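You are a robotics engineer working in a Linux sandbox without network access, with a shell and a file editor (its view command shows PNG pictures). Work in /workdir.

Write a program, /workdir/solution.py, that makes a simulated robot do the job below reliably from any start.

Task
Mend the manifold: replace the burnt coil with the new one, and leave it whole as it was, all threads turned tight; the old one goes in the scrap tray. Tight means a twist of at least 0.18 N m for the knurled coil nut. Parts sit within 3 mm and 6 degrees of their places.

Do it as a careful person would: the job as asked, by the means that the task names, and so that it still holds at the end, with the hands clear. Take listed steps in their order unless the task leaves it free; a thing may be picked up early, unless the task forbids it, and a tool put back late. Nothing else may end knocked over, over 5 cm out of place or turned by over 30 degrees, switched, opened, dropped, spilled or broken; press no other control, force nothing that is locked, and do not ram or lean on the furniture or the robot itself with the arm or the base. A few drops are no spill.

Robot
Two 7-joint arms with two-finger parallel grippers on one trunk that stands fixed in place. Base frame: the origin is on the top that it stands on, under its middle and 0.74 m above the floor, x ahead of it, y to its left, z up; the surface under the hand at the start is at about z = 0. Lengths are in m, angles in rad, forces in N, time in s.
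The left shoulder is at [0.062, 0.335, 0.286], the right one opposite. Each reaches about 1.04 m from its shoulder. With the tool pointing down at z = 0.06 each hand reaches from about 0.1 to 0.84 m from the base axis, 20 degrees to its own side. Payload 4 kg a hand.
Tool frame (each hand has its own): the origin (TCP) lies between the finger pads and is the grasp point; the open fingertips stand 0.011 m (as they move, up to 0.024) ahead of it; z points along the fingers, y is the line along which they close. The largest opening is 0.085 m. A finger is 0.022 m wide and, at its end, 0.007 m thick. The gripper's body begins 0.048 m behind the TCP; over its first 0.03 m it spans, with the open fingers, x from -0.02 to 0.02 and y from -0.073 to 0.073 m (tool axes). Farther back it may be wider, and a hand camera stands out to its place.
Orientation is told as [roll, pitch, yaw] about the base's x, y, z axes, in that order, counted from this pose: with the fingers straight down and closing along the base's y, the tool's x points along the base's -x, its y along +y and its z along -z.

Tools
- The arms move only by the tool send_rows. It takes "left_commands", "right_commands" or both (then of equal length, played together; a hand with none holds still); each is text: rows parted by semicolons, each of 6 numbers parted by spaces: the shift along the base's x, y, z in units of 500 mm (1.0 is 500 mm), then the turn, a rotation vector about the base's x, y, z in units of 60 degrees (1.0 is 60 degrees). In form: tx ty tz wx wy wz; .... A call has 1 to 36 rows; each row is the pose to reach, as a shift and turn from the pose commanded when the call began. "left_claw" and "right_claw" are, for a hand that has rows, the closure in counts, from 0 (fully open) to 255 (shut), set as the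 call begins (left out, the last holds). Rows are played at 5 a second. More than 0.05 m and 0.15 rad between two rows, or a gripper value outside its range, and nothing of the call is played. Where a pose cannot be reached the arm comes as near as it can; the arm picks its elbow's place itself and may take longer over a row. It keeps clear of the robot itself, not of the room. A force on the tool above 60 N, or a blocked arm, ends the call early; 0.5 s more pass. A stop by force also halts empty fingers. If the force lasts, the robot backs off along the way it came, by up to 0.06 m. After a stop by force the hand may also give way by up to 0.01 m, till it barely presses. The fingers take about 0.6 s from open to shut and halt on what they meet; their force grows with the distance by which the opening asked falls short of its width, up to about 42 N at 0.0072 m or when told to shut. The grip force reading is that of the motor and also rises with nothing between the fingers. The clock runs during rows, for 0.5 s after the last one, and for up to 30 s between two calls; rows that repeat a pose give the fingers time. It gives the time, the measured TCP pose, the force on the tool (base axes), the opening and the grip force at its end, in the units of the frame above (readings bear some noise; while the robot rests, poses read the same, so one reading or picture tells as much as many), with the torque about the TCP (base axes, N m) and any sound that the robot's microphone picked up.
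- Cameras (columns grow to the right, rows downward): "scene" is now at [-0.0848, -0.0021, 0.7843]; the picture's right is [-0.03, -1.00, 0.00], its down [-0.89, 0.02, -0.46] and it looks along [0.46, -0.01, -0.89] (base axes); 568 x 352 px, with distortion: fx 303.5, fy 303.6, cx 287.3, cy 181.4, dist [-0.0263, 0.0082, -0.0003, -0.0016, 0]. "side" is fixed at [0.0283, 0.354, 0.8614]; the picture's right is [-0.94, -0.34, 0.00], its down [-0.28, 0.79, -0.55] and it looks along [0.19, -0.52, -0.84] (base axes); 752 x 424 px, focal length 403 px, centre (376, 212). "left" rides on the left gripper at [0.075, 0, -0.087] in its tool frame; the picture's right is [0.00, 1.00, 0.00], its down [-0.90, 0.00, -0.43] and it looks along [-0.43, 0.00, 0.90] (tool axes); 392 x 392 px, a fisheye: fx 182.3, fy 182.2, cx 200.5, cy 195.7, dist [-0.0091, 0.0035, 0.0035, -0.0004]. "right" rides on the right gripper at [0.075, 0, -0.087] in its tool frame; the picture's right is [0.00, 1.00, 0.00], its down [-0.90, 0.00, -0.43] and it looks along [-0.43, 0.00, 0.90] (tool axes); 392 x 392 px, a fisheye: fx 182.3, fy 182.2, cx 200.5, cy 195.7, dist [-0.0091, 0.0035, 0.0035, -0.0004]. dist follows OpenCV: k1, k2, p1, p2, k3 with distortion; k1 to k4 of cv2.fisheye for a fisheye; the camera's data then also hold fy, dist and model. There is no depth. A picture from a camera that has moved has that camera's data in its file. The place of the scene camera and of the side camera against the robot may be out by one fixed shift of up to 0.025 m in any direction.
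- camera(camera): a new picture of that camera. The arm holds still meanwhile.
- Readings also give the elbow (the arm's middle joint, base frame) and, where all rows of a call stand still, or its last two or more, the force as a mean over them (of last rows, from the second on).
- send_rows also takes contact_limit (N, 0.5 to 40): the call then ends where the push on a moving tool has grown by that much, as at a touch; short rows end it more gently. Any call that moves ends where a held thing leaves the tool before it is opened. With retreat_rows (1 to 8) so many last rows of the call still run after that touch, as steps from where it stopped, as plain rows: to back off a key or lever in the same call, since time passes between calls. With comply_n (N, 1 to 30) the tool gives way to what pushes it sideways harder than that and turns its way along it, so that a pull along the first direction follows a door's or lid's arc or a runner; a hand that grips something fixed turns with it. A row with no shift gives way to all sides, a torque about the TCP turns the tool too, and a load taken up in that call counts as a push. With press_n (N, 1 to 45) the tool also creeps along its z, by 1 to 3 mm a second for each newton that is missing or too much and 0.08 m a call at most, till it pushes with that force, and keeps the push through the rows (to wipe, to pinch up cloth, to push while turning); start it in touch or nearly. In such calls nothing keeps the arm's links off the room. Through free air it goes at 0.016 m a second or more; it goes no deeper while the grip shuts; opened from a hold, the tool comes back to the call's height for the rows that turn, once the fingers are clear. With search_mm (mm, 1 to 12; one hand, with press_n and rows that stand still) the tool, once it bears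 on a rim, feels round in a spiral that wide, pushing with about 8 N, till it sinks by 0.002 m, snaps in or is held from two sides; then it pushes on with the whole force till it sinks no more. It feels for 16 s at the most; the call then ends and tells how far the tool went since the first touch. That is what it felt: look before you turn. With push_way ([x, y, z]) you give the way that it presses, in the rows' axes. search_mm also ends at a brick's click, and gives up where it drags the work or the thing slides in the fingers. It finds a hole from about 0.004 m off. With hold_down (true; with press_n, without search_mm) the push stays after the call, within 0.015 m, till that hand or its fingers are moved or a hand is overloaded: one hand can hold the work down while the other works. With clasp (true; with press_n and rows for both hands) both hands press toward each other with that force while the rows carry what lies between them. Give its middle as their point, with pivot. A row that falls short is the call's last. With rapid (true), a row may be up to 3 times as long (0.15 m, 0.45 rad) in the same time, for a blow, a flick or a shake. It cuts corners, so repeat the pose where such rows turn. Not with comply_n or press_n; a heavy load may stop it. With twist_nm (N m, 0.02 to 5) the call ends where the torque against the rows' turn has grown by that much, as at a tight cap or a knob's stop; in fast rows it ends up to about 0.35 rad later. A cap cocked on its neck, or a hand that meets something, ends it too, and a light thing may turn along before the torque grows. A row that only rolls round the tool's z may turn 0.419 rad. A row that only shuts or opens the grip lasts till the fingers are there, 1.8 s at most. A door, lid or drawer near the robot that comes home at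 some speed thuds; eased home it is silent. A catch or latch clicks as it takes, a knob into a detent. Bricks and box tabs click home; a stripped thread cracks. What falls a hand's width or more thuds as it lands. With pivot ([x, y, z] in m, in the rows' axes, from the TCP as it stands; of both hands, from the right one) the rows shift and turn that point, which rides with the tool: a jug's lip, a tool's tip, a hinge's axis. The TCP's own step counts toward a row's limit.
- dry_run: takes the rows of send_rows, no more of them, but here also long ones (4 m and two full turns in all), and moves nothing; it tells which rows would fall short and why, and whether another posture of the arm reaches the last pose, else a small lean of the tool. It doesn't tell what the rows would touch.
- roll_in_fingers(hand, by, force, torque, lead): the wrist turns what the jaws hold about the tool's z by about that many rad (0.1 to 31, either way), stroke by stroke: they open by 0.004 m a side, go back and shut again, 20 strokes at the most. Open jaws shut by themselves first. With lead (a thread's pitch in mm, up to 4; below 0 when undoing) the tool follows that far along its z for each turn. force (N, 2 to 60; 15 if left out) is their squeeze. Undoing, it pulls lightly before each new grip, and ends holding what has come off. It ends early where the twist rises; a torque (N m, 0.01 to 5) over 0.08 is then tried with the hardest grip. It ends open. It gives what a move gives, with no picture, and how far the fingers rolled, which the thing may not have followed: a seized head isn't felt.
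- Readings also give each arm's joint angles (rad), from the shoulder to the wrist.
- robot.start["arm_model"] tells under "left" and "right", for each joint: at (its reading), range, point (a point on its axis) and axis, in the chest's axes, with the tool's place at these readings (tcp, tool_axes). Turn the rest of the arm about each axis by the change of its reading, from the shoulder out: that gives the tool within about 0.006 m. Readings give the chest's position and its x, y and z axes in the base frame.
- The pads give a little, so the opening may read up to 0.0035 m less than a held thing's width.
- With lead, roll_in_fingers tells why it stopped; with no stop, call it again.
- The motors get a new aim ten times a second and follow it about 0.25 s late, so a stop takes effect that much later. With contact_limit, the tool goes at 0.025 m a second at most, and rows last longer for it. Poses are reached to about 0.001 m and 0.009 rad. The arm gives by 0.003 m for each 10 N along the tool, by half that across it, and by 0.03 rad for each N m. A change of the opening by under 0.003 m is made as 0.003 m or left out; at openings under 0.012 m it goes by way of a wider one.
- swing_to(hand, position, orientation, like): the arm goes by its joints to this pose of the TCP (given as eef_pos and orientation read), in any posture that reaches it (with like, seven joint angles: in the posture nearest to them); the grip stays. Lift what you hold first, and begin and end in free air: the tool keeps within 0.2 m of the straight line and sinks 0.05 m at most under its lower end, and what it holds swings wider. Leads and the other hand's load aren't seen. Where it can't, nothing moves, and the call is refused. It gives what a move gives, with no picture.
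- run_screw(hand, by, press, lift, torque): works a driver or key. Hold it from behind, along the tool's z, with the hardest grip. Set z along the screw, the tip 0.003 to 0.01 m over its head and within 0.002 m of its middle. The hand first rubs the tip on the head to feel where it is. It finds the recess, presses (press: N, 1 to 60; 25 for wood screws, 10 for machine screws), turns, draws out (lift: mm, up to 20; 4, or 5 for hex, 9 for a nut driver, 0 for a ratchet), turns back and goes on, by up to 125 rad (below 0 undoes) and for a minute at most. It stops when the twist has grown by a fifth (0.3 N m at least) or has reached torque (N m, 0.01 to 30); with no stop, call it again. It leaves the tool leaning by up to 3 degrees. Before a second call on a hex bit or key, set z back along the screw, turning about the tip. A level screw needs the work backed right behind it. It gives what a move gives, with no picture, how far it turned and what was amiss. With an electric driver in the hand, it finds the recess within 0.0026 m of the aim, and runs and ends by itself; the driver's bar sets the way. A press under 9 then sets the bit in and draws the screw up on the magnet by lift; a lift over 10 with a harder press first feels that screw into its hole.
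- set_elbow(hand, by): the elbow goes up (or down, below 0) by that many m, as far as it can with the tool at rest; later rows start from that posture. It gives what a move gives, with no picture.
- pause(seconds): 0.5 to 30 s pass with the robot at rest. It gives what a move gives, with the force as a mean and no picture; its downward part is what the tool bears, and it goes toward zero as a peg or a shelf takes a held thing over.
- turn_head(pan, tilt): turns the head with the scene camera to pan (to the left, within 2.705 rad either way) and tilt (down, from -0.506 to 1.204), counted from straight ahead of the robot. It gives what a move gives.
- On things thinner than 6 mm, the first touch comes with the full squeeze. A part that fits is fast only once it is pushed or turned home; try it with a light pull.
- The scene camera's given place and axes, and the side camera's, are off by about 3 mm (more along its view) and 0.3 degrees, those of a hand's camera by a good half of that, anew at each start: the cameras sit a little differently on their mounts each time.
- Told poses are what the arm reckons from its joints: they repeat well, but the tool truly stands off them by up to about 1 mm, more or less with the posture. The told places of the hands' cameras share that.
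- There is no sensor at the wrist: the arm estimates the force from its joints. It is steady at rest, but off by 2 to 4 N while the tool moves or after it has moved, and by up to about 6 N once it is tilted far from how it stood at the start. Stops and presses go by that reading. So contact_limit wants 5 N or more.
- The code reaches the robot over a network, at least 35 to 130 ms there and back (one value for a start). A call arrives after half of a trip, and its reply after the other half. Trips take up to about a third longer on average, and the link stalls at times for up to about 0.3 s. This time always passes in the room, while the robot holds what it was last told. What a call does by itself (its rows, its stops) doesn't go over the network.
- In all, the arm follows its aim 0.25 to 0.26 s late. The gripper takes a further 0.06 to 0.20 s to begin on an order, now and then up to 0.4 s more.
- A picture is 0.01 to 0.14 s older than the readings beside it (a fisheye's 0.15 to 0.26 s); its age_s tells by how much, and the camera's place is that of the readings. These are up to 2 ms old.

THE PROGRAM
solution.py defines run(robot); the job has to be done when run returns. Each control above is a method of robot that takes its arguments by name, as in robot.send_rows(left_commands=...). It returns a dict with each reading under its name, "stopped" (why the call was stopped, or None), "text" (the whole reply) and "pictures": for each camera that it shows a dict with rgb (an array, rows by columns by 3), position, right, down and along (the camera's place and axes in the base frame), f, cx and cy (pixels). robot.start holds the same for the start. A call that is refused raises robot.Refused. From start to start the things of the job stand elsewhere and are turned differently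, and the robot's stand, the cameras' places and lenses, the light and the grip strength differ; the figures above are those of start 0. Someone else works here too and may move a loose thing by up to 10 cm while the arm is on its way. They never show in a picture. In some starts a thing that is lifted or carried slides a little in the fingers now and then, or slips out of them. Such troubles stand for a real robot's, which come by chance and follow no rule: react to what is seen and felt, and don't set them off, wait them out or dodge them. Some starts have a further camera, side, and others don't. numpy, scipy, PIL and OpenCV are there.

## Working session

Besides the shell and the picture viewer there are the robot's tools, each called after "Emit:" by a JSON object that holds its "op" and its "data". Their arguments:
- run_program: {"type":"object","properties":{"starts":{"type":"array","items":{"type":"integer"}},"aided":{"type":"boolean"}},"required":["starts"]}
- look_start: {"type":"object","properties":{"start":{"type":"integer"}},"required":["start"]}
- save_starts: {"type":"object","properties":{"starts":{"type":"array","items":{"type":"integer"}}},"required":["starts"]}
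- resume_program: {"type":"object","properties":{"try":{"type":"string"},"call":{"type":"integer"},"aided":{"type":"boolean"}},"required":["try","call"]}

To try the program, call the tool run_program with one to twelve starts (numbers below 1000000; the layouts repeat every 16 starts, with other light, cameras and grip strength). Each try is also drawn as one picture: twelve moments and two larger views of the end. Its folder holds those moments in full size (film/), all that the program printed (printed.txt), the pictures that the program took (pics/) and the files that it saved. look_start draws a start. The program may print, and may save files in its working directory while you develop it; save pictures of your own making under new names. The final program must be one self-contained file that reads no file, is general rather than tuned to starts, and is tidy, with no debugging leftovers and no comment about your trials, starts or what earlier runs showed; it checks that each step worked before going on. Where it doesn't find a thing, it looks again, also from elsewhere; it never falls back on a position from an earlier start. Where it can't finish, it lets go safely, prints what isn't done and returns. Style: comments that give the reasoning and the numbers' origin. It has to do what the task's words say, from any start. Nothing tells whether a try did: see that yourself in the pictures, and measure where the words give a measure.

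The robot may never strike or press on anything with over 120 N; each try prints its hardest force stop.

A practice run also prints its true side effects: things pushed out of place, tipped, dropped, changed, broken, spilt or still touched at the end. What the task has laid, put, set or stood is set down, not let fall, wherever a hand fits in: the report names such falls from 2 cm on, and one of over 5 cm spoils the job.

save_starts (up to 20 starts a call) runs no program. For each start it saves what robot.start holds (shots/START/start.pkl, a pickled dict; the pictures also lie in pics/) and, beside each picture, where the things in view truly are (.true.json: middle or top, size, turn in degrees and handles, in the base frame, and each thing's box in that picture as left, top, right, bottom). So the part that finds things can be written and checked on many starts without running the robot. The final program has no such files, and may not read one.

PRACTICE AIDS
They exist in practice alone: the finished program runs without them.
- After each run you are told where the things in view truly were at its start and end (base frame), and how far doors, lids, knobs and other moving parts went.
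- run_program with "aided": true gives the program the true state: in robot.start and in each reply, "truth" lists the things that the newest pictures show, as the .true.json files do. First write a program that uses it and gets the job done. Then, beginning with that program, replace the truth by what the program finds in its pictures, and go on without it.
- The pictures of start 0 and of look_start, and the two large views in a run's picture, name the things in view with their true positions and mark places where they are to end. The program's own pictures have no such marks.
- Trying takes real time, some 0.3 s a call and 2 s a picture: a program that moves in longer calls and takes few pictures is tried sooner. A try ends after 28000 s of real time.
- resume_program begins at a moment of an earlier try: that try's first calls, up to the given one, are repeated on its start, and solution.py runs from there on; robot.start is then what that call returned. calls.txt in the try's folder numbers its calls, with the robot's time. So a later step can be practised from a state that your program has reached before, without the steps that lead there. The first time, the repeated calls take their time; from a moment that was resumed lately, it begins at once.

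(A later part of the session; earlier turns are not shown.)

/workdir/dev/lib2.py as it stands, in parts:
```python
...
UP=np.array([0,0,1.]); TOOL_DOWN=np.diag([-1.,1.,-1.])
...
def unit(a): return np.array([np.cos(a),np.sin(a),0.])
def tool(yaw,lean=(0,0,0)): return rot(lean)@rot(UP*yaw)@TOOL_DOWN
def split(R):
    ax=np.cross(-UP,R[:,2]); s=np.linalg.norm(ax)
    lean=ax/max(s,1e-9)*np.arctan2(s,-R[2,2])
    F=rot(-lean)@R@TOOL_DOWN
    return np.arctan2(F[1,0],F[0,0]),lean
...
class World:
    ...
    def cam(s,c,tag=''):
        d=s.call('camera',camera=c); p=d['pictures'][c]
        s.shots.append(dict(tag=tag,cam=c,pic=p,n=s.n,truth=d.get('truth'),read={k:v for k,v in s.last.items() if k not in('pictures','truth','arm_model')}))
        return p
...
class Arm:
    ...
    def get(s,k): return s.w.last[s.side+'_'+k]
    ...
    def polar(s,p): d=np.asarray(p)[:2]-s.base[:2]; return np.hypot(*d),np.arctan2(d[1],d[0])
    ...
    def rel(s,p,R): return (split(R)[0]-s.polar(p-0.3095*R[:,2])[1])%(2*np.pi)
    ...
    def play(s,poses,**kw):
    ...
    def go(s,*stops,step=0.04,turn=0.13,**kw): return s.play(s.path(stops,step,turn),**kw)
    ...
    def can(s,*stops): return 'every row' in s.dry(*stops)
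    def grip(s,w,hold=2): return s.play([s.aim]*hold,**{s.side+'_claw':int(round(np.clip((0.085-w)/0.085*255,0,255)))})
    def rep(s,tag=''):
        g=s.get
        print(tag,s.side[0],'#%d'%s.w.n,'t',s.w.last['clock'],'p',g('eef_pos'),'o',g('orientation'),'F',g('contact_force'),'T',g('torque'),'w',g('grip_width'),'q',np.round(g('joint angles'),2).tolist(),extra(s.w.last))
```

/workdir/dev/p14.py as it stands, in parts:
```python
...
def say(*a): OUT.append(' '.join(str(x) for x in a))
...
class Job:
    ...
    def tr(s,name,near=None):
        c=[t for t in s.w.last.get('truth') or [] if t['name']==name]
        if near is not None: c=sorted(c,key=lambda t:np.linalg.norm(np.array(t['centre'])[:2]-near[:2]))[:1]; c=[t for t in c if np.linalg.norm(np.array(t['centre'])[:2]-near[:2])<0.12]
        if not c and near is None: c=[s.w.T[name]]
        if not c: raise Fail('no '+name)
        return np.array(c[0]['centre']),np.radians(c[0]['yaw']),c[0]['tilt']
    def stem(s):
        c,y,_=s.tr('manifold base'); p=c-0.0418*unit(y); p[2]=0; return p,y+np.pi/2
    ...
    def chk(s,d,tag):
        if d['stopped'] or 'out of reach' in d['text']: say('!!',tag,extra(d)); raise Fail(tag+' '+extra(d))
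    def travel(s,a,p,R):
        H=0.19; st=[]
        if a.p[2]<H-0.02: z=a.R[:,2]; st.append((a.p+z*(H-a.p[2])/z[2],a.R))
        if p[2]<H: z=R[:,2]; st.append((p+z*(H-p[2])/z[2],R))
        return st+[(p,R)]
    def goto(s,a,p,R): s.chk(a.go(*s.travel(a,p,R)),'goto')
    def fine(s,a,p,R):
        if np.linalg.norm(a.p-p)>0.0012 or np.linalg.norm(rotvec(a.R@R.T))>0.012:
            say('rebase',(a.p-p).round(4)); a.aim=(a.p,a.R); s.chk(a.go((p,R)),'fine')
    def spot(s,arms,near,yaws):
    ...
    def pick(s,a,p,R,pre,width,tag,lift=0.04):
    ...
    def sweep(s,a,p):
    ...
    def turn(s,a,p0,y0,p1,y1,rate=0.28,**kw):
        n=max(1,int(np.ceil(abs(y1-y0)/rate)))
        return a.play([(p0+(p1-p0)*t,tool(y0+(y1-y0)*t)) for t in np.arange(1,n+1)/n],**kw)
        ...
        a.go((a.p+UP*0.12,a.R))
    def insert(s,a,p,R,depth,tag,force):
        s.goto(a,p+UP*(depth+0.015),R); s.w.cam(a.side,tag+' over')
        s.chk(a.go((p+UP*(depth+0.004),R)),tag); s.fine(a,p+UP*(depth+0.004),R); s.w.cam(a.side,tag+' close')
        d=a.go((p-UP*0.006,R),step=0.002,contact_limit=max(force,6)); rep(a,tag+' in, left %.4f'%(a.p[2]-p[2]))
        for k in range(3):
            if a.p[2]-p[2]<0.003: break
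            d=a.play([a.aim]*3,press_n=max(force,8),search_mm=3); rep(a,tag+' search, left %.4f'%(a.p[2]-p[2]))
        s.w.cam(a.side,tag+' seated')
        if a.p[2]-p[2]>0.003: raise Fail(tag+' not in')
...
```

View /workdir/v/a.png

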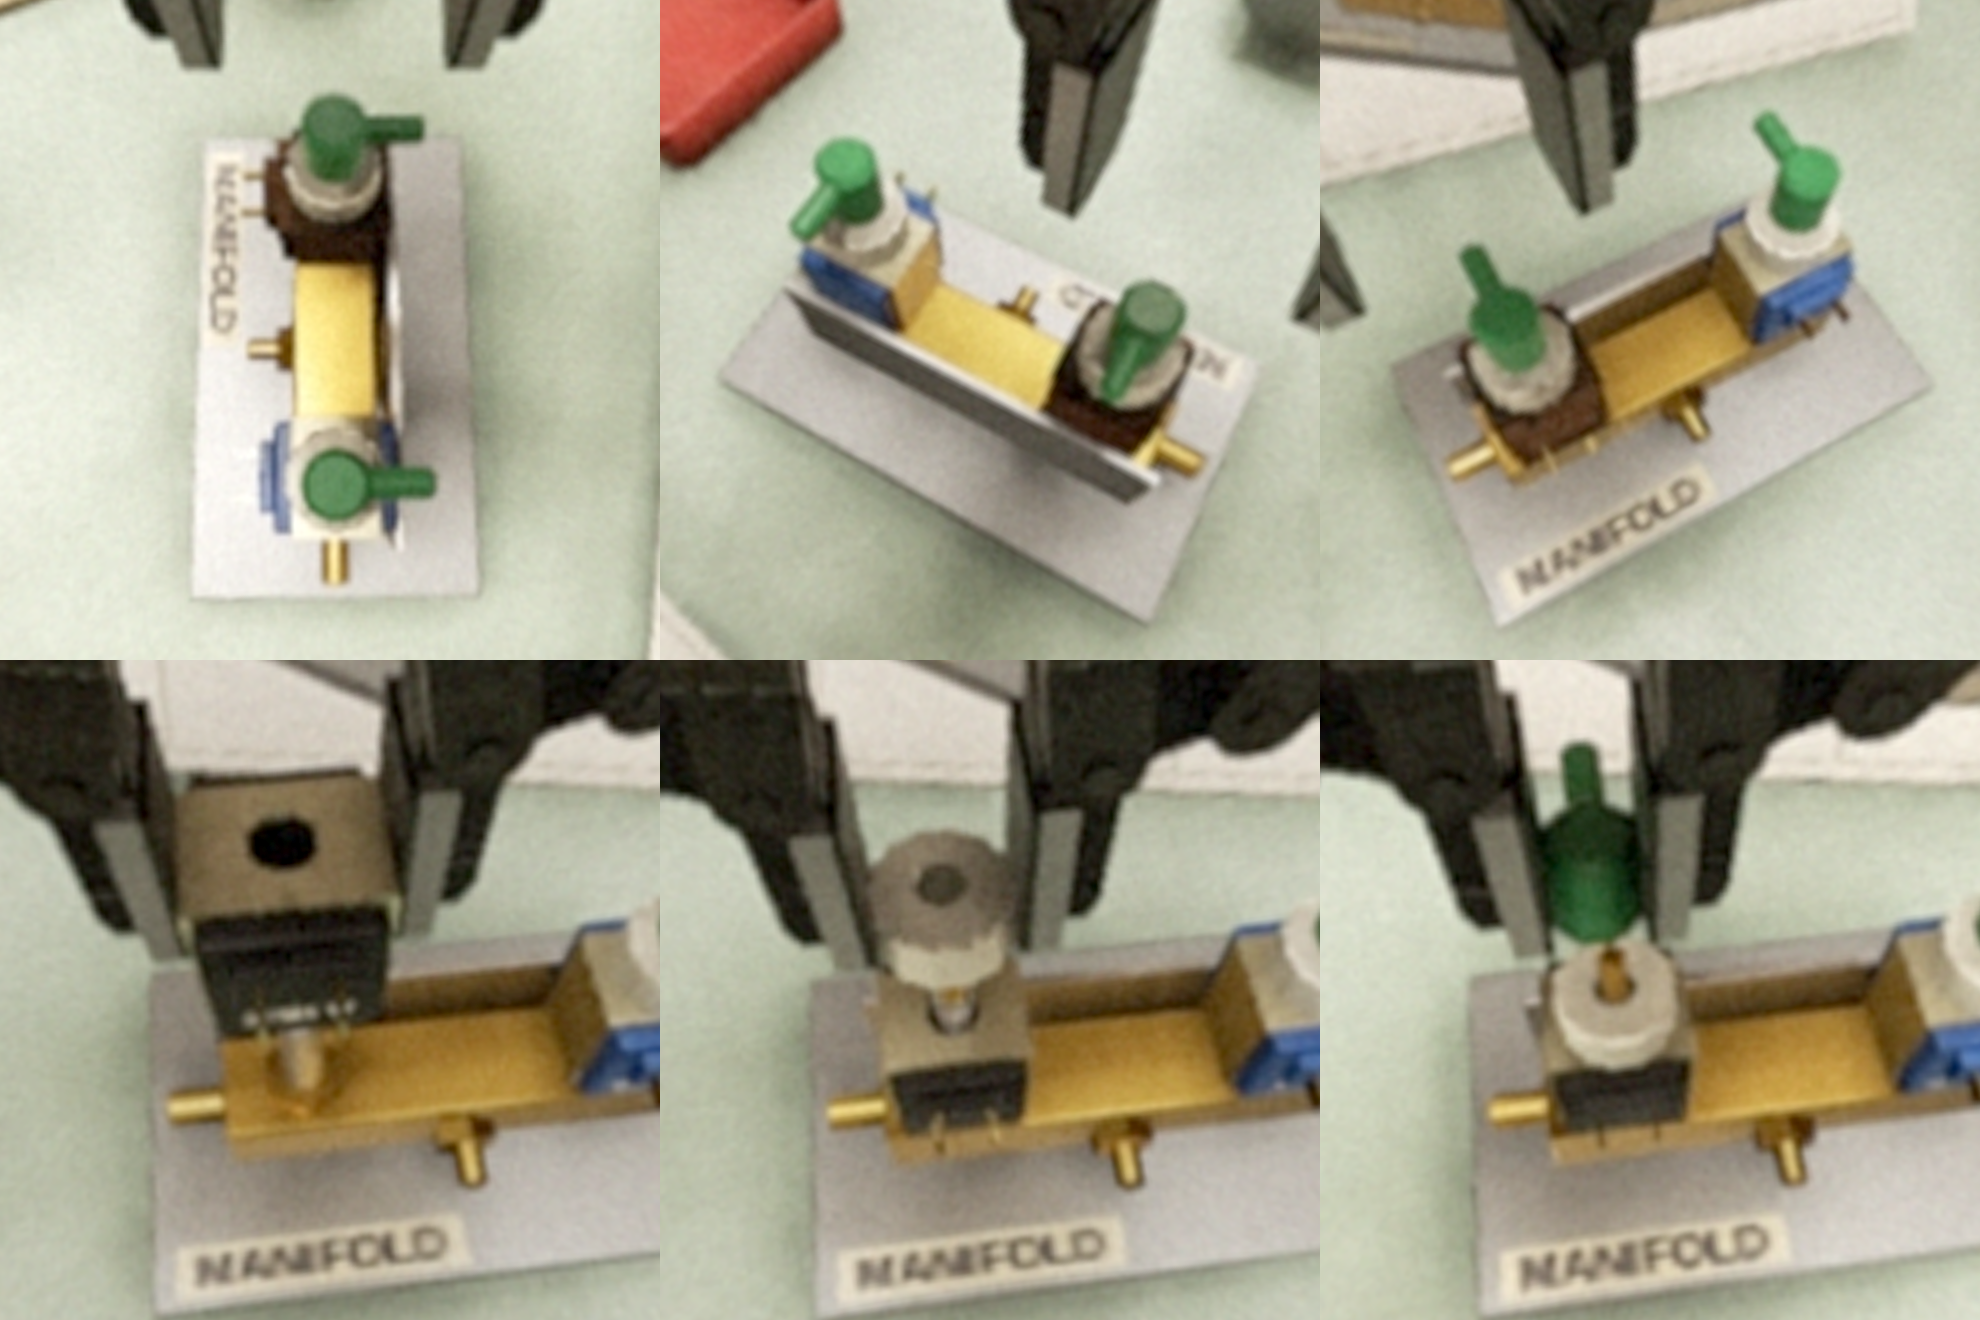

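```bash
cd /workdir; python3 - <<'E'
s=open('dev/p14.py').read()
a=s.index("        # elbow\n"); b=s.index("    def insert(")
new='''        rng=np.random.default_rng(int(abs(w.robot.start['left_eef_pos'][0])*1e4))
        def drop(name,near):
            try: pe=s.spot([a],st,0)
            except Fail: s.used=[]; pe=s.spot([a],st,0)
            for k in range(30):
                R=tool(a.polar(pe)[1]+rng.uniform(0.6,5.6),unit(rng.uniform(0,6.3))*rng.uniform(0.5,1.2))
                if R[0,2]>-0.2 and a.can((np.r_[a.p[:2],0.2],a.R),(pe+UP*0.2,R),(pe+UP*0.11,R)): break
            a.go((np.r_[a.p[:2],0.2],a.R),(pe+UP*0.2,R),(pe+UP*0.11,R)); w.cam('left',name+' held'); a.grip(0.06,4)
            a.go((pe+UP*0.2,R),(pe+UP*0.25,tool(split(R)[0]))); w.cam('left',name+' wide'); w.cam('scene',name+' scene')
            c=[t for t in w.last['truth'] if t['name']==name and t['centre'][2]<0.05]
            if not c: return
            c=np.array(c[0]['centre']); c[2]=0; n=0
            for y in rng.uniform(0,6.3)+np.array([0,2,4,1,3,5]):
                if n<2 and 0.4<a.rel(c,tool(y))<5.8 and a.can((c+UP*0.2,tool(y)),(c+UP*0.13,tool(y))):
                    a.go((c+UP*0.2,tool(y)),(c+UP*0.13,tool(y))); w.cam('left',name+' close'); n+=1; a.go((c+UP*0.2,tool(y)))
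        def nuts(): return [(t['centre'][2],t['yaw']) for t in w.last['truth'] if 'nut' in t['name']]
        if np.linalg.norm(st[:2]-[0.261,0.015])<0.02 or np.linalg.norm(st[:2]-[0.212,-0.011])<0.02:
          for p in (st+0.0838*unit(psi-np.pi/2)+UP*0.1025,st+UP*0.1025):
            s.goto(a,p+UP*0.04,Rw); a.go((p,Rw),contact_limit=10); a.grip(0,3); say('test',nuts(),a.get('torque'),a.get('grip_width'))
            for dy in (-0.05,-0.1,-0.15,-0.2,-0.25,-0.3,-0.4,-0.2,0,0.1,0.2,0.3,0.4):
                a.play([(p,tool(yw+dy))]*3); say('test %.2f'%dy,nuts(),a.get('torque'),a.get('grip_width'))
            a.grip(0.04,3); a.go((p+UP*0.05,Rw))
        st,psi=s.stem()
        s.pick(a,st+UP*0.118,Rw,0.04,0.0158,'elbow',0.025); drop('drain elbow',st)
        st,psi=s.stem(); p=st+UP*0.1025; a.grip(0.04,1)
        s.goto(a,p+UP*0.045,Rw); w.cam('left','nut before'); s.chk(a.go((p,Rw),contact_limit=10),'nut down'); s.fine(a,p,Rw)
        lo,hi=s.sweep(a,p); y=split(a.R)[0]; tot=0
        while True:
            s.chk(s.turn(a,p,y,p,lo,rate=0.4),'back'); a.grip(0,2)
            p1=p+UP*(hi-lo)/2/np.pi*0.00125
            s.chk(s.turn(a,p,lo,p1,hi,rate=0.14 if 0 else 0.4),'undo'); tot+=hi-lo; p=p1; y=hi; rep(a,'undone %.2f'%(tot/2/np.pi))
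            if tot>6.7*2*np.pi: break
            a.grip(0.036,2)
        s.chk(a.go((a.aim[0]+UP*0.035,a.aim[1]),step=0.004,contact_limit=8),'nut lift'); drop('knurled coil nut',st)
        st,psi=s.stem()
        s.pick(a,st+UP*0.083,Rw,0.05,0.0333,'burnt',0.075); drop('burnt coil',st)
        a.grip(0.04,1); s.goto(a,st+UP*0.15,Rw); w.cam('left','bare')
        c,cy,tilt=s.tr('new coil')
        if tilt<3:
            a.grip(0.06,1)
            for lean in (0,10,20,30):
                for k in (1,3):
                    for j in ((0,4,2,6,1,3,5,7) if lean else [0]):
                        R=tool(cy+k*np.pi/2,unit(cy+k*np.pi/2+j*np.pi/4)*np.radians(lean)); g=c-0.0235*R[:,2]
                        if 0.3<a.rel(g,R)<6 and a.can(*s.travel(a,g,R)):
                            s.pick(a,g,R,0.06,0.0333,'fetch',0.06); drop('new coil',st); return
'''
open('dev/p15.py','w').write(s[:a]+new+s[b:])
E
cat dev/lib2.py dev/p15.py > solution.py
```

```text
(no output)
```

Emit:
{"op": "run_program", "data": {"starts": [22,26,28,29,30,31,33,39], "aided": true}}

```text
start 22: the program ran to its end; ended at 297 s after 181 calls; force stops 0; side effects: none; picture: runs/019_start22/film.png
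truly, at the start (base frame, m): manifold base middle [0.265, -0.027, 0.052], turned -84.0 degrees; new coil middle [0.238, 0.147, 0.018], turned -97.0 degrees; blue coil middle [0.267, -0.069, 0.06], turned -84.0 degrees; knurled coil nut middle [0.26, 0.015, 0.084], turned -84.0 degrees; drain elbow middle [0.267, 0.016, 0.103], turned -84.0 degrees; knurled coil nut middle [0.269, -0.069, 0.084], turned -84.0 degrees; drain elbow middle [0.276, -0.068, 0.103], turned -84.0 degrees; burnt coil middle [0.258, 0.015, 0.06], turned -84.0 degrees; scrap top [0.209, -0.249, 0.004], turned -93.0 degrees; manifold leaflet middle [0.493, -0.006, 0.133], turned -94.0 degrees; scrap tray middle [0.209, -0.249, 0.015], turned -93.0 degrees
truly, at the end (base frame, m): manifold base middle [0.264, -0.027, 0.052], turned -84.0 degrees; new coil middle [0.238, 0.147, 0.018], turned -97.0 degrees; blue coil middle [0.267, -0.069, 0.06], turned -84.0 degrees; knurled coil nut middle [0.046, -0.212, 0.007], turned -76.0 degrees; drain elbow middle [0.214, -0.163, 0.006], turned 80.0 degrees; knurled coil nut middle [0.269, -0.069, 0.084], turned -57.0 degrees; drain elbow middle [0.276, -0.068, 0.103], turned -84.0 degrees; burnt coil middle [0.062, 0.64, 0.018], turned 33.0 degrees; scrap top [0.209, -0.249, 0.004], turned -93.0 degrees; trim ring middle [0.231, 0.42, 0.018], turned -90.0 degrees; trim ring middle [0.231, 0.49, 0.018], turned -90.0 degrees; panel dial middle [0.279, 0.42, 0.017], turned -90.0 degrees; panel dial rack middle [0.271, 0.455, 0.009], turned -90.0 degrees; panel dial middle [0.279, 0.49, 0.017], turned -90.0 degrees; display bezel middle [0.319, 0.455, 0.013], turned -90.0 degrees; spare coil board middle [0.096, 0.169, 0.004], turned -61.0 degrees
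FAIL goto left hand out of reach, approached as far as the arm can: row 13 (row 13: the arm would meet the robot's body; short by 0.018 m and 0.122 rad)

start 26: the program ran to its end; ended at 325 s after 196 calls; force stops 0; side effects: vb coil is still touched; picture: runs/019_start26/film.png
truly, at the start (base frame, m): manifold base middle [0.2, -0.051, 0.052], turned -107.0 degrees; new coil middle [0.099, 0.173, 0.026], turned 40.0 degrees; blue coil middle [0.186, -0.09, 0.06], turned -107.0 degrees; knurled coil nut middle [0.213, -0.011, 0.084], turned -107.0 degrees; drain elbow middle [0.219, -0.013, 0.103], turned -107.0 degrees; knurled coil nut middle [0.188, -0.091, 0.084], turned -107.0 degrees; drain elbow middle [0.195, -0.093, 0.103], turned -107.0 degrees; burnt coil middle [0.211, -0.01, 0.06], turned -107.0 degrees; scrap top [0.193, -0.284, 0.004], turned -91.0 degrees; manifold leaflet middle [0.441, -0.037, 0.133], turned -102.0 degrees; scrap tray middle [0.193, -0.284, 0.015], turned -91.0 degrees
truly, at the end (base frame, m): manifold base middle [0.2, -0.05, 0.052], turned -107.0 degrees; new coil middle [0.096, 0.171, 0.026], turned 40.0 degrees; blue coil middle [0.186, -0.09, 0.06], turned -107.0 degrees; knurled coil nut middle [0.108, -0.215, 0.007], turned 110.0 degrees; drain elbow middle [0.442, 0.228, 0.006], turned 49.0 degrees; knurled coil nut middle [0.188, -0.091, 0.084], turned -76.0 degrees; drain elbow middle [0.195, -0.093, 0.103], turned -107.0 degrees; burnt coil middle [0.272, 0.113, 0.017], turned 157.0 degrees; scrap top [0.193, -0.284, 0.004], turned -91.0 degrees; spare coil board middle [0.161, 0.183, 0.004], turned -78.0 degrees; trim ring middle [0.231, 0.42, 0.018], turned -90.0 degrees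; panel dial middle [0.279, 0.42, 0.017], turned -90.0 degrees; panel dial rack middle [0.271, 0.455, 0.009], turned -90.0 degrees; trim ring middle [0.231, 0.49, 0.018], turned -90.0 degrees; display bezel middle [0.319, 0.455, 0.013], turned -90.0 degrees; panel dial middle [0.279, 0.49, 0.017], turned -90.0 degrees
FAIL fetch width

start 28: the program ran to its end; ended at 291 s after 163 calls; force stops 0; side effects: none; picture: runs/019_start28/film.png
truly, at the start (base frame, m): manifold base middle [0.244, -0.34, 0.052], turned -86.0 degrees; new coil middle [0.143, -0.079, 0.026], turned 140.0 degrees; blue coil middle [0.245, -0.382, 0.06], turned -86.0 degrees; knurled coil nut middle [0.241, -0.298, 0.084], turned -86.0 degrees; drain elbow middle [0.248, -0.298, 0.103], turned -86.0 degrees; knurled coil nut middle [0.247, -0.382, 0.084], turned -86.0 degrees; drain elbow middle [0.254, -0.382, 0.103], turned -86.0 degrees; burnt coil middle [0.239, -0.298, 0.06], turned -86.0 degrees; scrap top [0.142, -0.551, 0.004], turned -88.0 degrees; manifold leaflet middle [0.441, -0.484, 0.133], turned -90.0 degrees; panel dial middle [0.279, 0.12, 0.017], turned -90.0 degrees; scrap tray middle [0.142, -0.551, 0.015], turned -88.0 degrees; trim ring middle [0.231, 0.12, 0.018], turned -90.0 degrees; display bezel middle [0.319, 0.155, 0.013], turned -90.0 degrees; panel dial rack middle [0.271, 0.155, 0.009], turned -90.0 degrees
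truly, at the end (base frame, m): manifold base middle [0.244, -0.34, 0.052], turned -86.0 degrees; new coil middle [0.292, 0.038, 0.018], turned -72.0 degrees; blue coil middle [0.245, -0.382, 0.06], turned -86.0 degrees; knurled coil nut middle [0.244, -0.082, 0.007], turned 163.0 degrees; drain elbow middle [0.441, -0.216, 0.006], turned -13.0 degrees; knurled coil nut middle [0.247, -0.382, 0.084], turned -86.0 degrees; drain elbow middle [0.254, -0.381, 0.103], turned -86.0 degrees; burnt coil middle [0.229, -0.022, 0.019], turned 16.0 degrees; scrap top [0.142, -0.551, 0.004], turned -88.0 degrees; panel dial middle [0.279, 0.12, 0.017], turned -90.0 degrees; trim ring middle [0.231, 0.12, 0.018], turned -90.0 degrees; display bezel middle [0.319, 0.155, 0.013], turned -90.0 degrees; panel dial rack middle [0.271, 0.155, 0.009], turned -90.0 degrees; panel dial middle [0.279, 0.19, 0.017], turned -90.0 degrees; trim ring middle [0.231, 0.19, 0.018], turned -90.0 degrees; fascia middle [0.391, 0.25, 0.02], turned -90.0 degrees

start 29: the program ran to its end; ended at 294 s after 196 calls; force stops 0; side effects: none; picture: runs/019_start29/film.png
truly, at the start (base frame, m): manifold base middle [0.263, 0.101, 0.052], turned -78.0 degrees; new coil middle [0.145, 0.289, 0.026], turned 80.0 degrees; blue coil middle [0.269, 0.06, 0.06], turned -78.0 degrees; knurled coil nut middle [0.254, 0.142, 0.084], turned -78.0 degrees; drain elbow middle [0.261, 0.144, 0.103], turned -78.0 degrees; knurled coil nut middle [0.271, 0.06, 0.084], turned -78.0 degrees; drain elbow middle [0.278, 0.061, 0.103], turned -78.0 degrees; burnt coil middle [0.252, 0.142, 0.06], turned -78.0 degrees; scrap top [0.121, -0.146, 0.004], turned -55.0 degrees; manifold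 leaflet middle [0.47, 0.033, 0.133], turned -94.0 degrees; display bezel middle [0.319, 0.555, 0.013], turned -90.0 degrees; panel dial middle [0.279, 0.52, 0.017], turned -90.0 degrees; fascia middle [0.391, 0.65, 0.02], turned -90.0 degrees; panel dial rack middle [0.271, 0.555, 0.009], turned -90.0 degrees; trim ring middle [0.231, 0.52, 0.018], turned -90.0 degrees; panel dial middle [0.279, 0.59, 0.017], turned -90.0 degrees
truly, at the end (base frame, m): manifold base middle [0.263, 0.101, 0.052], turned -78.0 degrees; new coil middle [0.394, -0.284, 0.018], turned -179.0 degrees; blue coil middle [0.269, 0.06, 0.06], turned -78.0 degrees; knurled coil nut middle [0.31, -0.006, 0.007], turned -158.0 degrees; drain elbow middle [0.161, 0.063, 0.006], turned 16.0 degrees; knurled coil nut middle [0.271, 0.06, 0.084], turned -78.0 degrees; drain elbow middle [0.278, 0.061, 0.103], turned -78.0 degrees; burnt coil middle [0.325, -0.122, 0.018], turned 51.0 degrees; scrap top [0.121, -0.146, 0.004], turned -55.0 degrees; manifold leaflet middle [0.47, 0.033, 0.133], turned -94.0 degrees; scrap tray middle [0.121, -0.146, 0.015], turned -55.0 degrees

start 30: the program ran to its end; ended at 293 s after 158 calls; force stops 0; side effects: none; picture: runs/019_start30/film.png
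truly, at the start (base frame, m): manifold base middle [0.225, -0.345, 0.052], turned -97.0 degrees; new coil middle [0.092, -0.117, 0.026], turned -103.0 degrees; blue coil middle [0.218, -0.387, 0.06], turned -97.0 degrees; knurled coil nut middle [0.231, -0.304, 0.084], turned -97.0 degrees; drain elbow middle [0.238, -0.304, 0.103], turned -97.0 degrees; knurled coil nut middle [0.22, -0.387, 0.084], turned -97.0 degrees; drain elbow middle [0.227, -0.388, 0.103], turned -97.0 degrees; burnt coil middle [0.229, -0.303, 0.06], turned -97.0 degrees; scrap top [0.135, -0.554, 0.004], turned -66.0 degrees; manifold leaflet middle [0.455, -0.333, 0.133], turned -106.0 degrees; panel dial middle [0.279, 0.12, 0.017], turned -90.0 degrees; display bezel middle [0.319, 0.155, 0.013], turned -90.0 degrees; scrap tray middle [0.135, -0.554, 0.015], turned -66.0 degrees
truly, at the end (base frame, m): manifold base middle [0.225, -0.345, 0.052], turned -97.0 degrees; new coil middle [0.352, -0.032, 0.019], turned 22.0 degrees; blue coil middle [0.218, -0.387, 0.06], turned -97.0 degrees; knurled coil nut middle [0.222, -0.158, 0.007], turned 8.0 degrees; drain elbow middle [0.248, -0.163, 0.006], turned 39.0 degrees; knurled coil nut middle [0.22, -0.387, 0.084], turned -97.0 degrees; drain elbow middle [0.227, -0.388, 0.103], turned -97.0 degrees; burnt coil middle [0.223, -0.222, 0.017], turned -14.0 degrees; scrap top [0.135, -0.554, 0.004], turned -66.0 degrees; panel dial middle [0.279, 0.12, 0.017], turned -90.0 degrees; display bezel middle [0.319, 0.155, 0.013], turned -90.0 degrees; trim ring middle [0.231, 0.12, 0.018], turned -90.0 degrees; panel dial rack middle [0.271, 0.155, 0.009], turned -90.0 degrees; panel dial middle [0.279, 0.19, 0.017], turned -90.0 degrees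; trim ring middle [0.231, 0.19, 0.018], turned -90.0 degrees; spare coil board middle [0.124, -0.128, 0.004], turned -88.0 degrees

start 31: the program ran to its end; ended at 272 s after 156 calls; force stops 0; side effects: none; picture: runs/019_start31/film.png
truly, at the start (base frame, m): manifold base middle [0.157, -0.023, 0.052], turned -124.0 degrees; new coil middle [0.17, 0.129, 0.026], turned -70.0 degrees; blue coil middle [0.132, -0.056, 0.06], turned -124.0 degrees; knurled coil nut middle [0.181, 0.012, 0.084], turned -124.0 degrees; drain elbow middle [0.187, 0.008, 0.103], turned -124.0 degrees; knurled coil nut middle [0.134, -0.058, 0.084], turned -124.0 degrees; drain elbow middle [0.139, -0.061, 0.103], turned -124.0 degrees; burnt coil middle [0.179, 0.013, 0.06], turned -124.0 degrees; scrap top [0.22, -0.282, 0.004], turned -110.0 degrees; manifold leaflet middle [0.426, 0.051, 0.133], turned -77.0 degrees; scrap tray middle [0.22, -0.282, 0.015], turned -110.0 degrees
truly, at the end (base frame, m): manifold base middle [0.157, -0.022, 0.052], turned -124.0 degrees; new coil middle [0.25, -0.208, 0.018], turned 176.0 degrees; blue coil middle [0.132, -0.056, 0.06], turned -124.0 degrees; knurled coil nut middle [0.209, -0.184, 0.013], turned -54.0 degrees; drain elbow middle [0.232, -0.05, 0.01], turned -169.0 degrees; knurled coil nut middle [0.133, -0.057, 0.084], turned -124.0 degrees; drain elbow middle [0.139, -0.061, 0.103], turned -124.0 degrees; burnt coil middle [0.097, -0.234, 0.017], turned -27.0 degrees; scrap top [0.211, -0.304, 0.004], turned -112.0 degrees; scrap tray middle [0.211, -0.304, 0.015], turned -112.0 degrees; manifold leaflet middle [0.426, 0.051, 0.133], turned -77.0 degrees; spare coil board middle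 [0.154, 0.158, 0.004], turned -90.0 degrees

start 33: the program ran to its end; ended at 282 s after 168 calls; force stops 0; side effects: none; picture: runs/019_start33/film.png
truly, at the start (base frame, m): manifold base middle [0.164, 0.083, 0.052], turned -109.0 degrees; new coil middle [0.232, 0.331, 0.026], turned -58.0 degrees; blue coil middle [0.149, 0.044, 0.06], turned -109.0 degrees; knurled coil nut middle [0.178, 0.123, 0.084], turned -109.0 degrees; drain elbow middle [0.185, 0.12, 0.103], turned -109.0 degrees; knurled coil nut middle [0.15, 0.044, 0.084], turned -109.0 degrees; drain elbow middle [0.157, 0.041, 0.103], turned -109.0 degrees; burnt coil middle [0.176, 0.123, 0.06], turned -109.0 degrees; scrap top [0.198, -0.159, 0.004], turned -101.0 degrees; manifold leaflet middle [0.466, -0.061, 0.133], turned -93.0 degrees; scrap tray middle [0.198, -0.159, 0.015], turned -101.0 degrees; display bezel middle [0.319, 0.555, 0.013], turned -90.0 degrees; panel dial middle [0.279, 0.52, 0.017], turned -90.0 degrees; fascia middle [0.391, 0.65, 0.02], turned -90.0 degrees; spare coil board middle [0.208, 0.274, 0.004], turned -80.0 degrees; trim ring middle [0.231, 0.52, 0.018], turned -90.0 degrees
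truly, at the end (base frame, m): manifold base middle [0.164, 0.083, 0.052], turned -109.0 degrees; new coil middle [0.005, -0.159, 0.018], turned 81.0 degrees; blue coil middle [0.149, 0.044, 0.06], turned -109.0 degrees; knurled coil nut middle [0.313, 0.18, 0.007], turned -116.0 degrees; drain elbow middle [0.12, 0.186, 0.006], turned -106.0 degrees; knurled coil nut middle [0.15, 0.044, 0.084], turned -109.0 degrees; drain elbow middle [0.157, 0.041, 0.103], turned -109.0 degrees; burnt coil middle [0.257, -0.019, 0.017], turned -30.0 degrees; scrap top [0.198, -0.159, 0.004], turned -101.0 degrees; scrap tray middle [0.198, -0.159, 0.015], turned -101.0 degrees

start 39: the program ran to its end; ended at 288 s after 180 calls; force stops 0; side effects: none; picture: runs/019_start39/film.png
truly, at the start (base frame, m): manifold base middle [0.228, -0.33, 0.052], turned -54.0 degrees; new coil middle [0.139, -0.153, 0.026], turned -142.0 degrees; blue coil middle [0.252, -0.365, 0.06], turned -54.0 degrees; knurled coil nut middle [0.203, -0.296, 0.084], turned -54.0 degrees; drain elbow middle [0.209, -0.292, 0.103], turned -54.0 degrees; knurled coil nut middle [0.253, -0.364, 0.084], turned -54.0 degrees; drain elbow middle [0.259, -0.36, 0.103], turned -54.0 degrees; burnt coil middle [0.202, -0.298, 0.06], turned -54.0 degrees; scrap top [0.165, -0.583, 0.004], turned -60.0 degrees; manifold leaflet middle [0.492, -0.263, 0.133], turned -106.0 degrees; scrap tray middle [0.165, -0.583, 0.015], turned -60.0 degrees; display bezel middle [0.319, 0.155, 0.013], turned -90.0 degrees; panel dial middle [0.279, 0.12, 0.017], turned -90.0 degrees; trim ring middle [0.231, 0.12, 0.018], turned -90.0 degrees; fascia middle [0.391, 0.25, 0.02], turned -90.0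 degrees; panel dial rack middle [0.271, 0.155, 0.009], turned -90.0 degrees
truly, at the end (base frame, m): manifold base middle [0.228, -0.33, 0.052], turned -54.0 degrees; new coil middle [0.166, -0.035, 0.018], turned -89.0 degrees; blue coil middle [0.251, -0.365, 0.06], turned -54.0 degrees; knurled coil nut middle [0.318, -0.257, 0.007], turned -145.0 degrees; drain elbow middle [0.344, -0.09, 0.01], turned -177.0 degrees; knurled coil nut middle [0.253, -0.364, 0.084], turned -54.0 degrees; drain elbow middle [0.259, -0.36, 0.103], turned -54.0 degrees; burnt coil middle [0.245, -0.089, 0.018], turned 165.0 degrees; scrap top [0.165, -0.583, 0.004], turned -60.0 degrees; spare coil board middle [0.15, -0.112, 0.004], turned -101.0 degrees; trim ring middle [0.231, 0.12, 0.018], turned -90.0 degrees; panel dial middle [0.279, 0.12, 0.017], turned -90.0 degrees; panel dial rack middle [0.271, 0.155, 0.009], turned -90.0 degrees; trim ring middle [0.231, 0.19, 0.018], turned -90.0 degrees; display bezel middle [0.319, 0.155, 0.013], turned -90.0 degrees; panel dial middle [0.279, 0.19, 0.017], turned -90.0 degrees
```

```bash
cd /workdir; grep test runs/019_start22/out.txt; python3 dev/events.py runs/019_* | grep -v "LEFT HAND"
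```

```text
test [(0.084, -84.0), (0.084, -84.0)] [0.05, 0.13, 0.02] 0.026
test -0.05 [(0.084, -84.0), (0.084, -87.0)] [0.09, 0.33, 0.08] 0.026
test -0.10 [(0.084, -84.0), (0.083, -89.0)] [-0.09, 0.33, 0.28] 0.026
test -0.15 [(0.084, -84.0), (0.083, -92.0)] [-0.11, 0.5, 0.21] 0.026
test -0.20 [(0.084, -84.0), (0.083, -95.0)] [-0.07, 0.12, 0.3] 0.026
test -0.25 [(0.084, -84.0), (0.083, -98.0)] [-0.07, 0.0, 0.06] 0.026
test -0.30 [(0.084, -84.0), (0.083, -100.0)] [-0.34, 0.22, 0.05] 0.026
test -0.40 [(0.084, -84.0), (0.083, -102.0)] [-0.39, 0.13, 0.11] 0.026
test -0.20 [(0.084, -84.0), (0.083, -91.0)] [-0.18, -0.07, -0.21] 0.026
test 0.00 [(0.084, -84.0), (0.084, -80.0)] [0.17, 0.24, -0.19] 0.026
test 0.10 [(0.084, -84.0), (0.084, -74.0)] [0.13, 0.27, -0.12] 0.026
test 0.20 [(0.084, -84.0), (0.084, -68.0)] [0.12, 0.16, -0.05] 0.026
test 0.30 [(0.084, -84.0), (0.084, -63.0)] [-0.19, -0.04, -0.18] 0.026
test 0.40 [(0.084, -84.0), (0.084, -57.0)] [0.05, 0.11, -0.22] 0.026
test [(0.084, -84.0), (0.084, -57.0)] [0.07, -0.09, -0.15] 0.026
test -0.05 [(0.084, -87.0), (0.084, -57.0)] [0.17, 0.23, -0.04] 0.026
test -0.10 [(0.083, -90.0), (0.084, -57.0)] [-0.15, 0.31, 0.05] 0.026
test -0.15 [(0.083, -92.0), (0.084, -57.0)] [0.22, 0.18, 0.07] 0.026
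test -0.20 [(0.083, -95.0), (0.084, -57.0)] [-0.06, 0.13, 0.23] 0.026
test -0.25 [(0.083, -98.0), (0.084, -57.0)] [-0.22, 0.28, 0.33] 0.026
test -0.30 [(0.083, -100.0), (0.084, -57.0)] [-0.46, 0.23, 0.23] 0.026
test -0.40 [(0.083, -102.0), (0.084, -57.0)] [-0.43, 0.26, 0.19] 0.026
test -0.20 [(0.083, -91.0), (0.084, -57.0)] [0.25, -0.06, 0.14] 0.026
test 0.00 [(0.084, -80.0), (0.084, -57.0)] [-0.25, -0.12, 0.04] 0.026
test 0.10 [(0.084, -74.0), (0.084, -57.0)] [-0.07, 0.08, 0.02] 0.026
test 0.20 [(0.084, -68.0), (0.084, -57.0)] [-0.03, -0.03, -0.14] 0.026
test 0.30 [(0.084, -63.0), (0.084, -57.0)] [0.25, 0.01, -0.2] 0.026
test 0.40 [(0.084, -57.0), (0.084, -57.0)] [-0.06, 0.05, -0.15] 0.026
== runs/019_start22
  #49 knurled coil nut slid in hand [ 0.3 -0.  -0. ] dyaw 3 tilt 0->0 send_rows z 0.102
  #69 drain elbow slid in hand [-0.4  1.2  0.1] dyaw 0 tilt 0->47 send_rows z 0.1091
  #128 knurled coil nut slid in hand [-0.3 -0.1  0.1] dyaw -11 tilt 1->49 send_rows z 0.1097
  #162 burnt coil slid in hand [ 0.  -0.1  1.1] dyaw 14 tilt 0->38 send_rows z 0.1711
== runs/019_start26
  #49 knurled coil nut slid in hand [-0.1  0.1  0. ] dyaw 6 tilt 0->0 send_rows z 0.1027
  #69 drain elbow slid in hand [-1.1  1.2 -0.6] dyaw 35 tilt 0->59 send_rows z 0.1094
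  #126 knurled coil nut slid in hand [ 0.2 -0.1  0.2] dyaw 11 tilt 0->46 send_rows z 0.1106
  #151 burnt coil slid in hand [0.5 0.4 0.5] dyaw 7 tilt 0->40 send_rows z 0.1092
  #153(151) drain elbow moved [0.337 0.175 0.01 ] 57.0 180 -> [0.442 0.228 0.006] 49.0 90 tcp [0.3  0.16 0.11] [ 0.05 -0.81  0.42]
  #192(190) new coil moved [0.098 0.173 0.026] 40.0 0 -> [0.096 0.171 0.026] 40.0 1 tcp [0.09 0.17 0.05] [ 0.05 -0.81  0.42]
== runs/019_start28
  #35 drain elbow slid in hand [-0.1  0.2  0.6] dyaw -26 tilt 0->58 send_rows z 0.1096
  #92 knurled coil nut slid in hand [-1.2 -0.7  0.2] dyaw -3 tilt 0->41 send_rows z 0.1998
  #93 knurled coil nut slid in hand [ 0.  -0.5  0.4] dyaw -0 tilt 41->44 send_rows z 0.1101
  #118 burnt coil slid in hand [ 0.4 -0.4  0.2] dyaw -8 tilt 0->29 send_rows z 0.1097
  #150 new coil slid in hand [ 0.3 -1.1 -0.4] dyaw 14 tilt 0->64 send_rows z 0.1095
  #152(150) burnt coil moved [ 0.232 -0.023  0.019] 14.0 90 -> [ 0.229 -0.022  0.019] 16.0 90 tcp [ 0.23 -0.04  0.11] [ 0.05 -0.81  0.42]
== runs/019_start29
  #33 drain elbow slid in hand [-1.7  0.5 -0.2] dyaw -19 tilt 0->50 send_rows z 0.1099
  #93 knurled coil nut slid in hand [ 0.2  0.4 -0.1] dyaw -12 tilt 0->55 send_rows z 0.1097
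  #119 burnt coil slid in hand [-0.5 -1.2  3.3] dyaw 14 tilt 0->40 send_rows z 0.1096
  #183 new coil slid in hand [ 0.   0.7 -0.4] dyaw 4 tilt 0->9 send_rows z 0.1092
== runs/019_start30
  #33 drain elbow slid in hand [ 0.5 -0.5  0.2] dyaw -10 tilt 0->46 send_rows z 0.1096
  #90 knurled coil nut slid in hand [-1.   0.3 -0.2] dyaw -3 tilt 0->39 send_rows z 0.1094
  #115 burnt coil slid in hand [-0.1 -0.1  0.1] dyaw 12 tilt 0->39 send_rows z 0.1099
  #145 new coil slid in hand [-0.7 -0.6 -0.5] dyaw 11 tilt 0->39 send_rows z 0.1095
== runs/019_start31
  #33 drain elbow slid in hand [-0.8 -1.5 -0.9] dyaw 3 tilt 0->57 send_rows z 0.1097
  #89 knurled coil nut slid in hand [-0.3  0.  -0.1] dyaw -9 tilt 0->49 send_rows z 0.1093
  #116 burnt coil slid in hand [-0.5 -0.2 -0.5] dyaw 15 tilt 0->41 send_rows z 0.1093
  #143 new coil slid in hand [-0.5 -1.   0.8] dyaw 3 tilt 0->45 send_rows z 0.1097
  #145(143) scrap tray moved [ 0.22  -0.282  0.015] -110.0 0 -> [ 0.211 -0.304  0.015] -112.0 0 tcp [ 0.3  -0.15  0.11] [ 0.05 -0.81  0.42]
== runs/019_start33
  #33 drain elbow slid in hand [ 0.4 -0.2 -0.7] dyaw 22 tilt 0->49 send_rows z 0.1099
  #94 knurled coil nut slid in hand [-0.5 -0.6  0.3] dyaw 4 tilt 0->39 send_rows z 0.1095
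  #122 burnt coil slid in hand [ 0.4 -0.7  2.9] dyaw -2 tilt 0->31 send_rows z 0.1094
  #155 new coil slid in hand [ 0.3 -0.9  0.2] dyaw 21 tilt 0->54 send_rows z 0.1102
== runs/019_start39
  #34 drain elbow slid in hand [-0.   0.8  0.6] dyaw -25 tilt 0->62 send_rows z 0.1106
  #56 knurled coil nut slid in hand [-0.4 -2.1  0.9] dyaw 1 tilt 0->0 send_rows z 0.1029
  #68 knurled coil nut slid in hand [-0.4 -1.6  0.9] dyaw -1 tilt 0->0 send_rows z 0.1052
  #80 knurled coil nut slid in hand [-0.2 -1.5  0.8] dyaw 0 tilt 0->0 send_rows z 0.1076
  #84 knurled coil nut slid in hand [-0.2 -1.6 -0.1] dyaw -1 tilt 0->0 send_rows z 0.1081
  #92 knurled coil nut slid in hand [-0.6 -1.6  1.1] dyaw 0 tilt 0->0 send_rows z 0.1098
  #96 knurled coil nut slid in hand [-0.5 -1.5 -0.1] dyaw 0 tilt 0->0 send_rows z 0.1102
  #110 knurled coil nut slid in hand [-0.   1.1 -0.3] dyaw 3 tilt 0->41 send_rows z 0.1106
  #135 burnt coil slid in hand [ 1.6  0.3 -0.9] dyaw 4 tilt 0->51 send_rows z 0.11
  #167 new coil slid in hand [-0.2 -0.1  0.4] dyaw -9 tilt 0->35 send_rows z 0.1103
```

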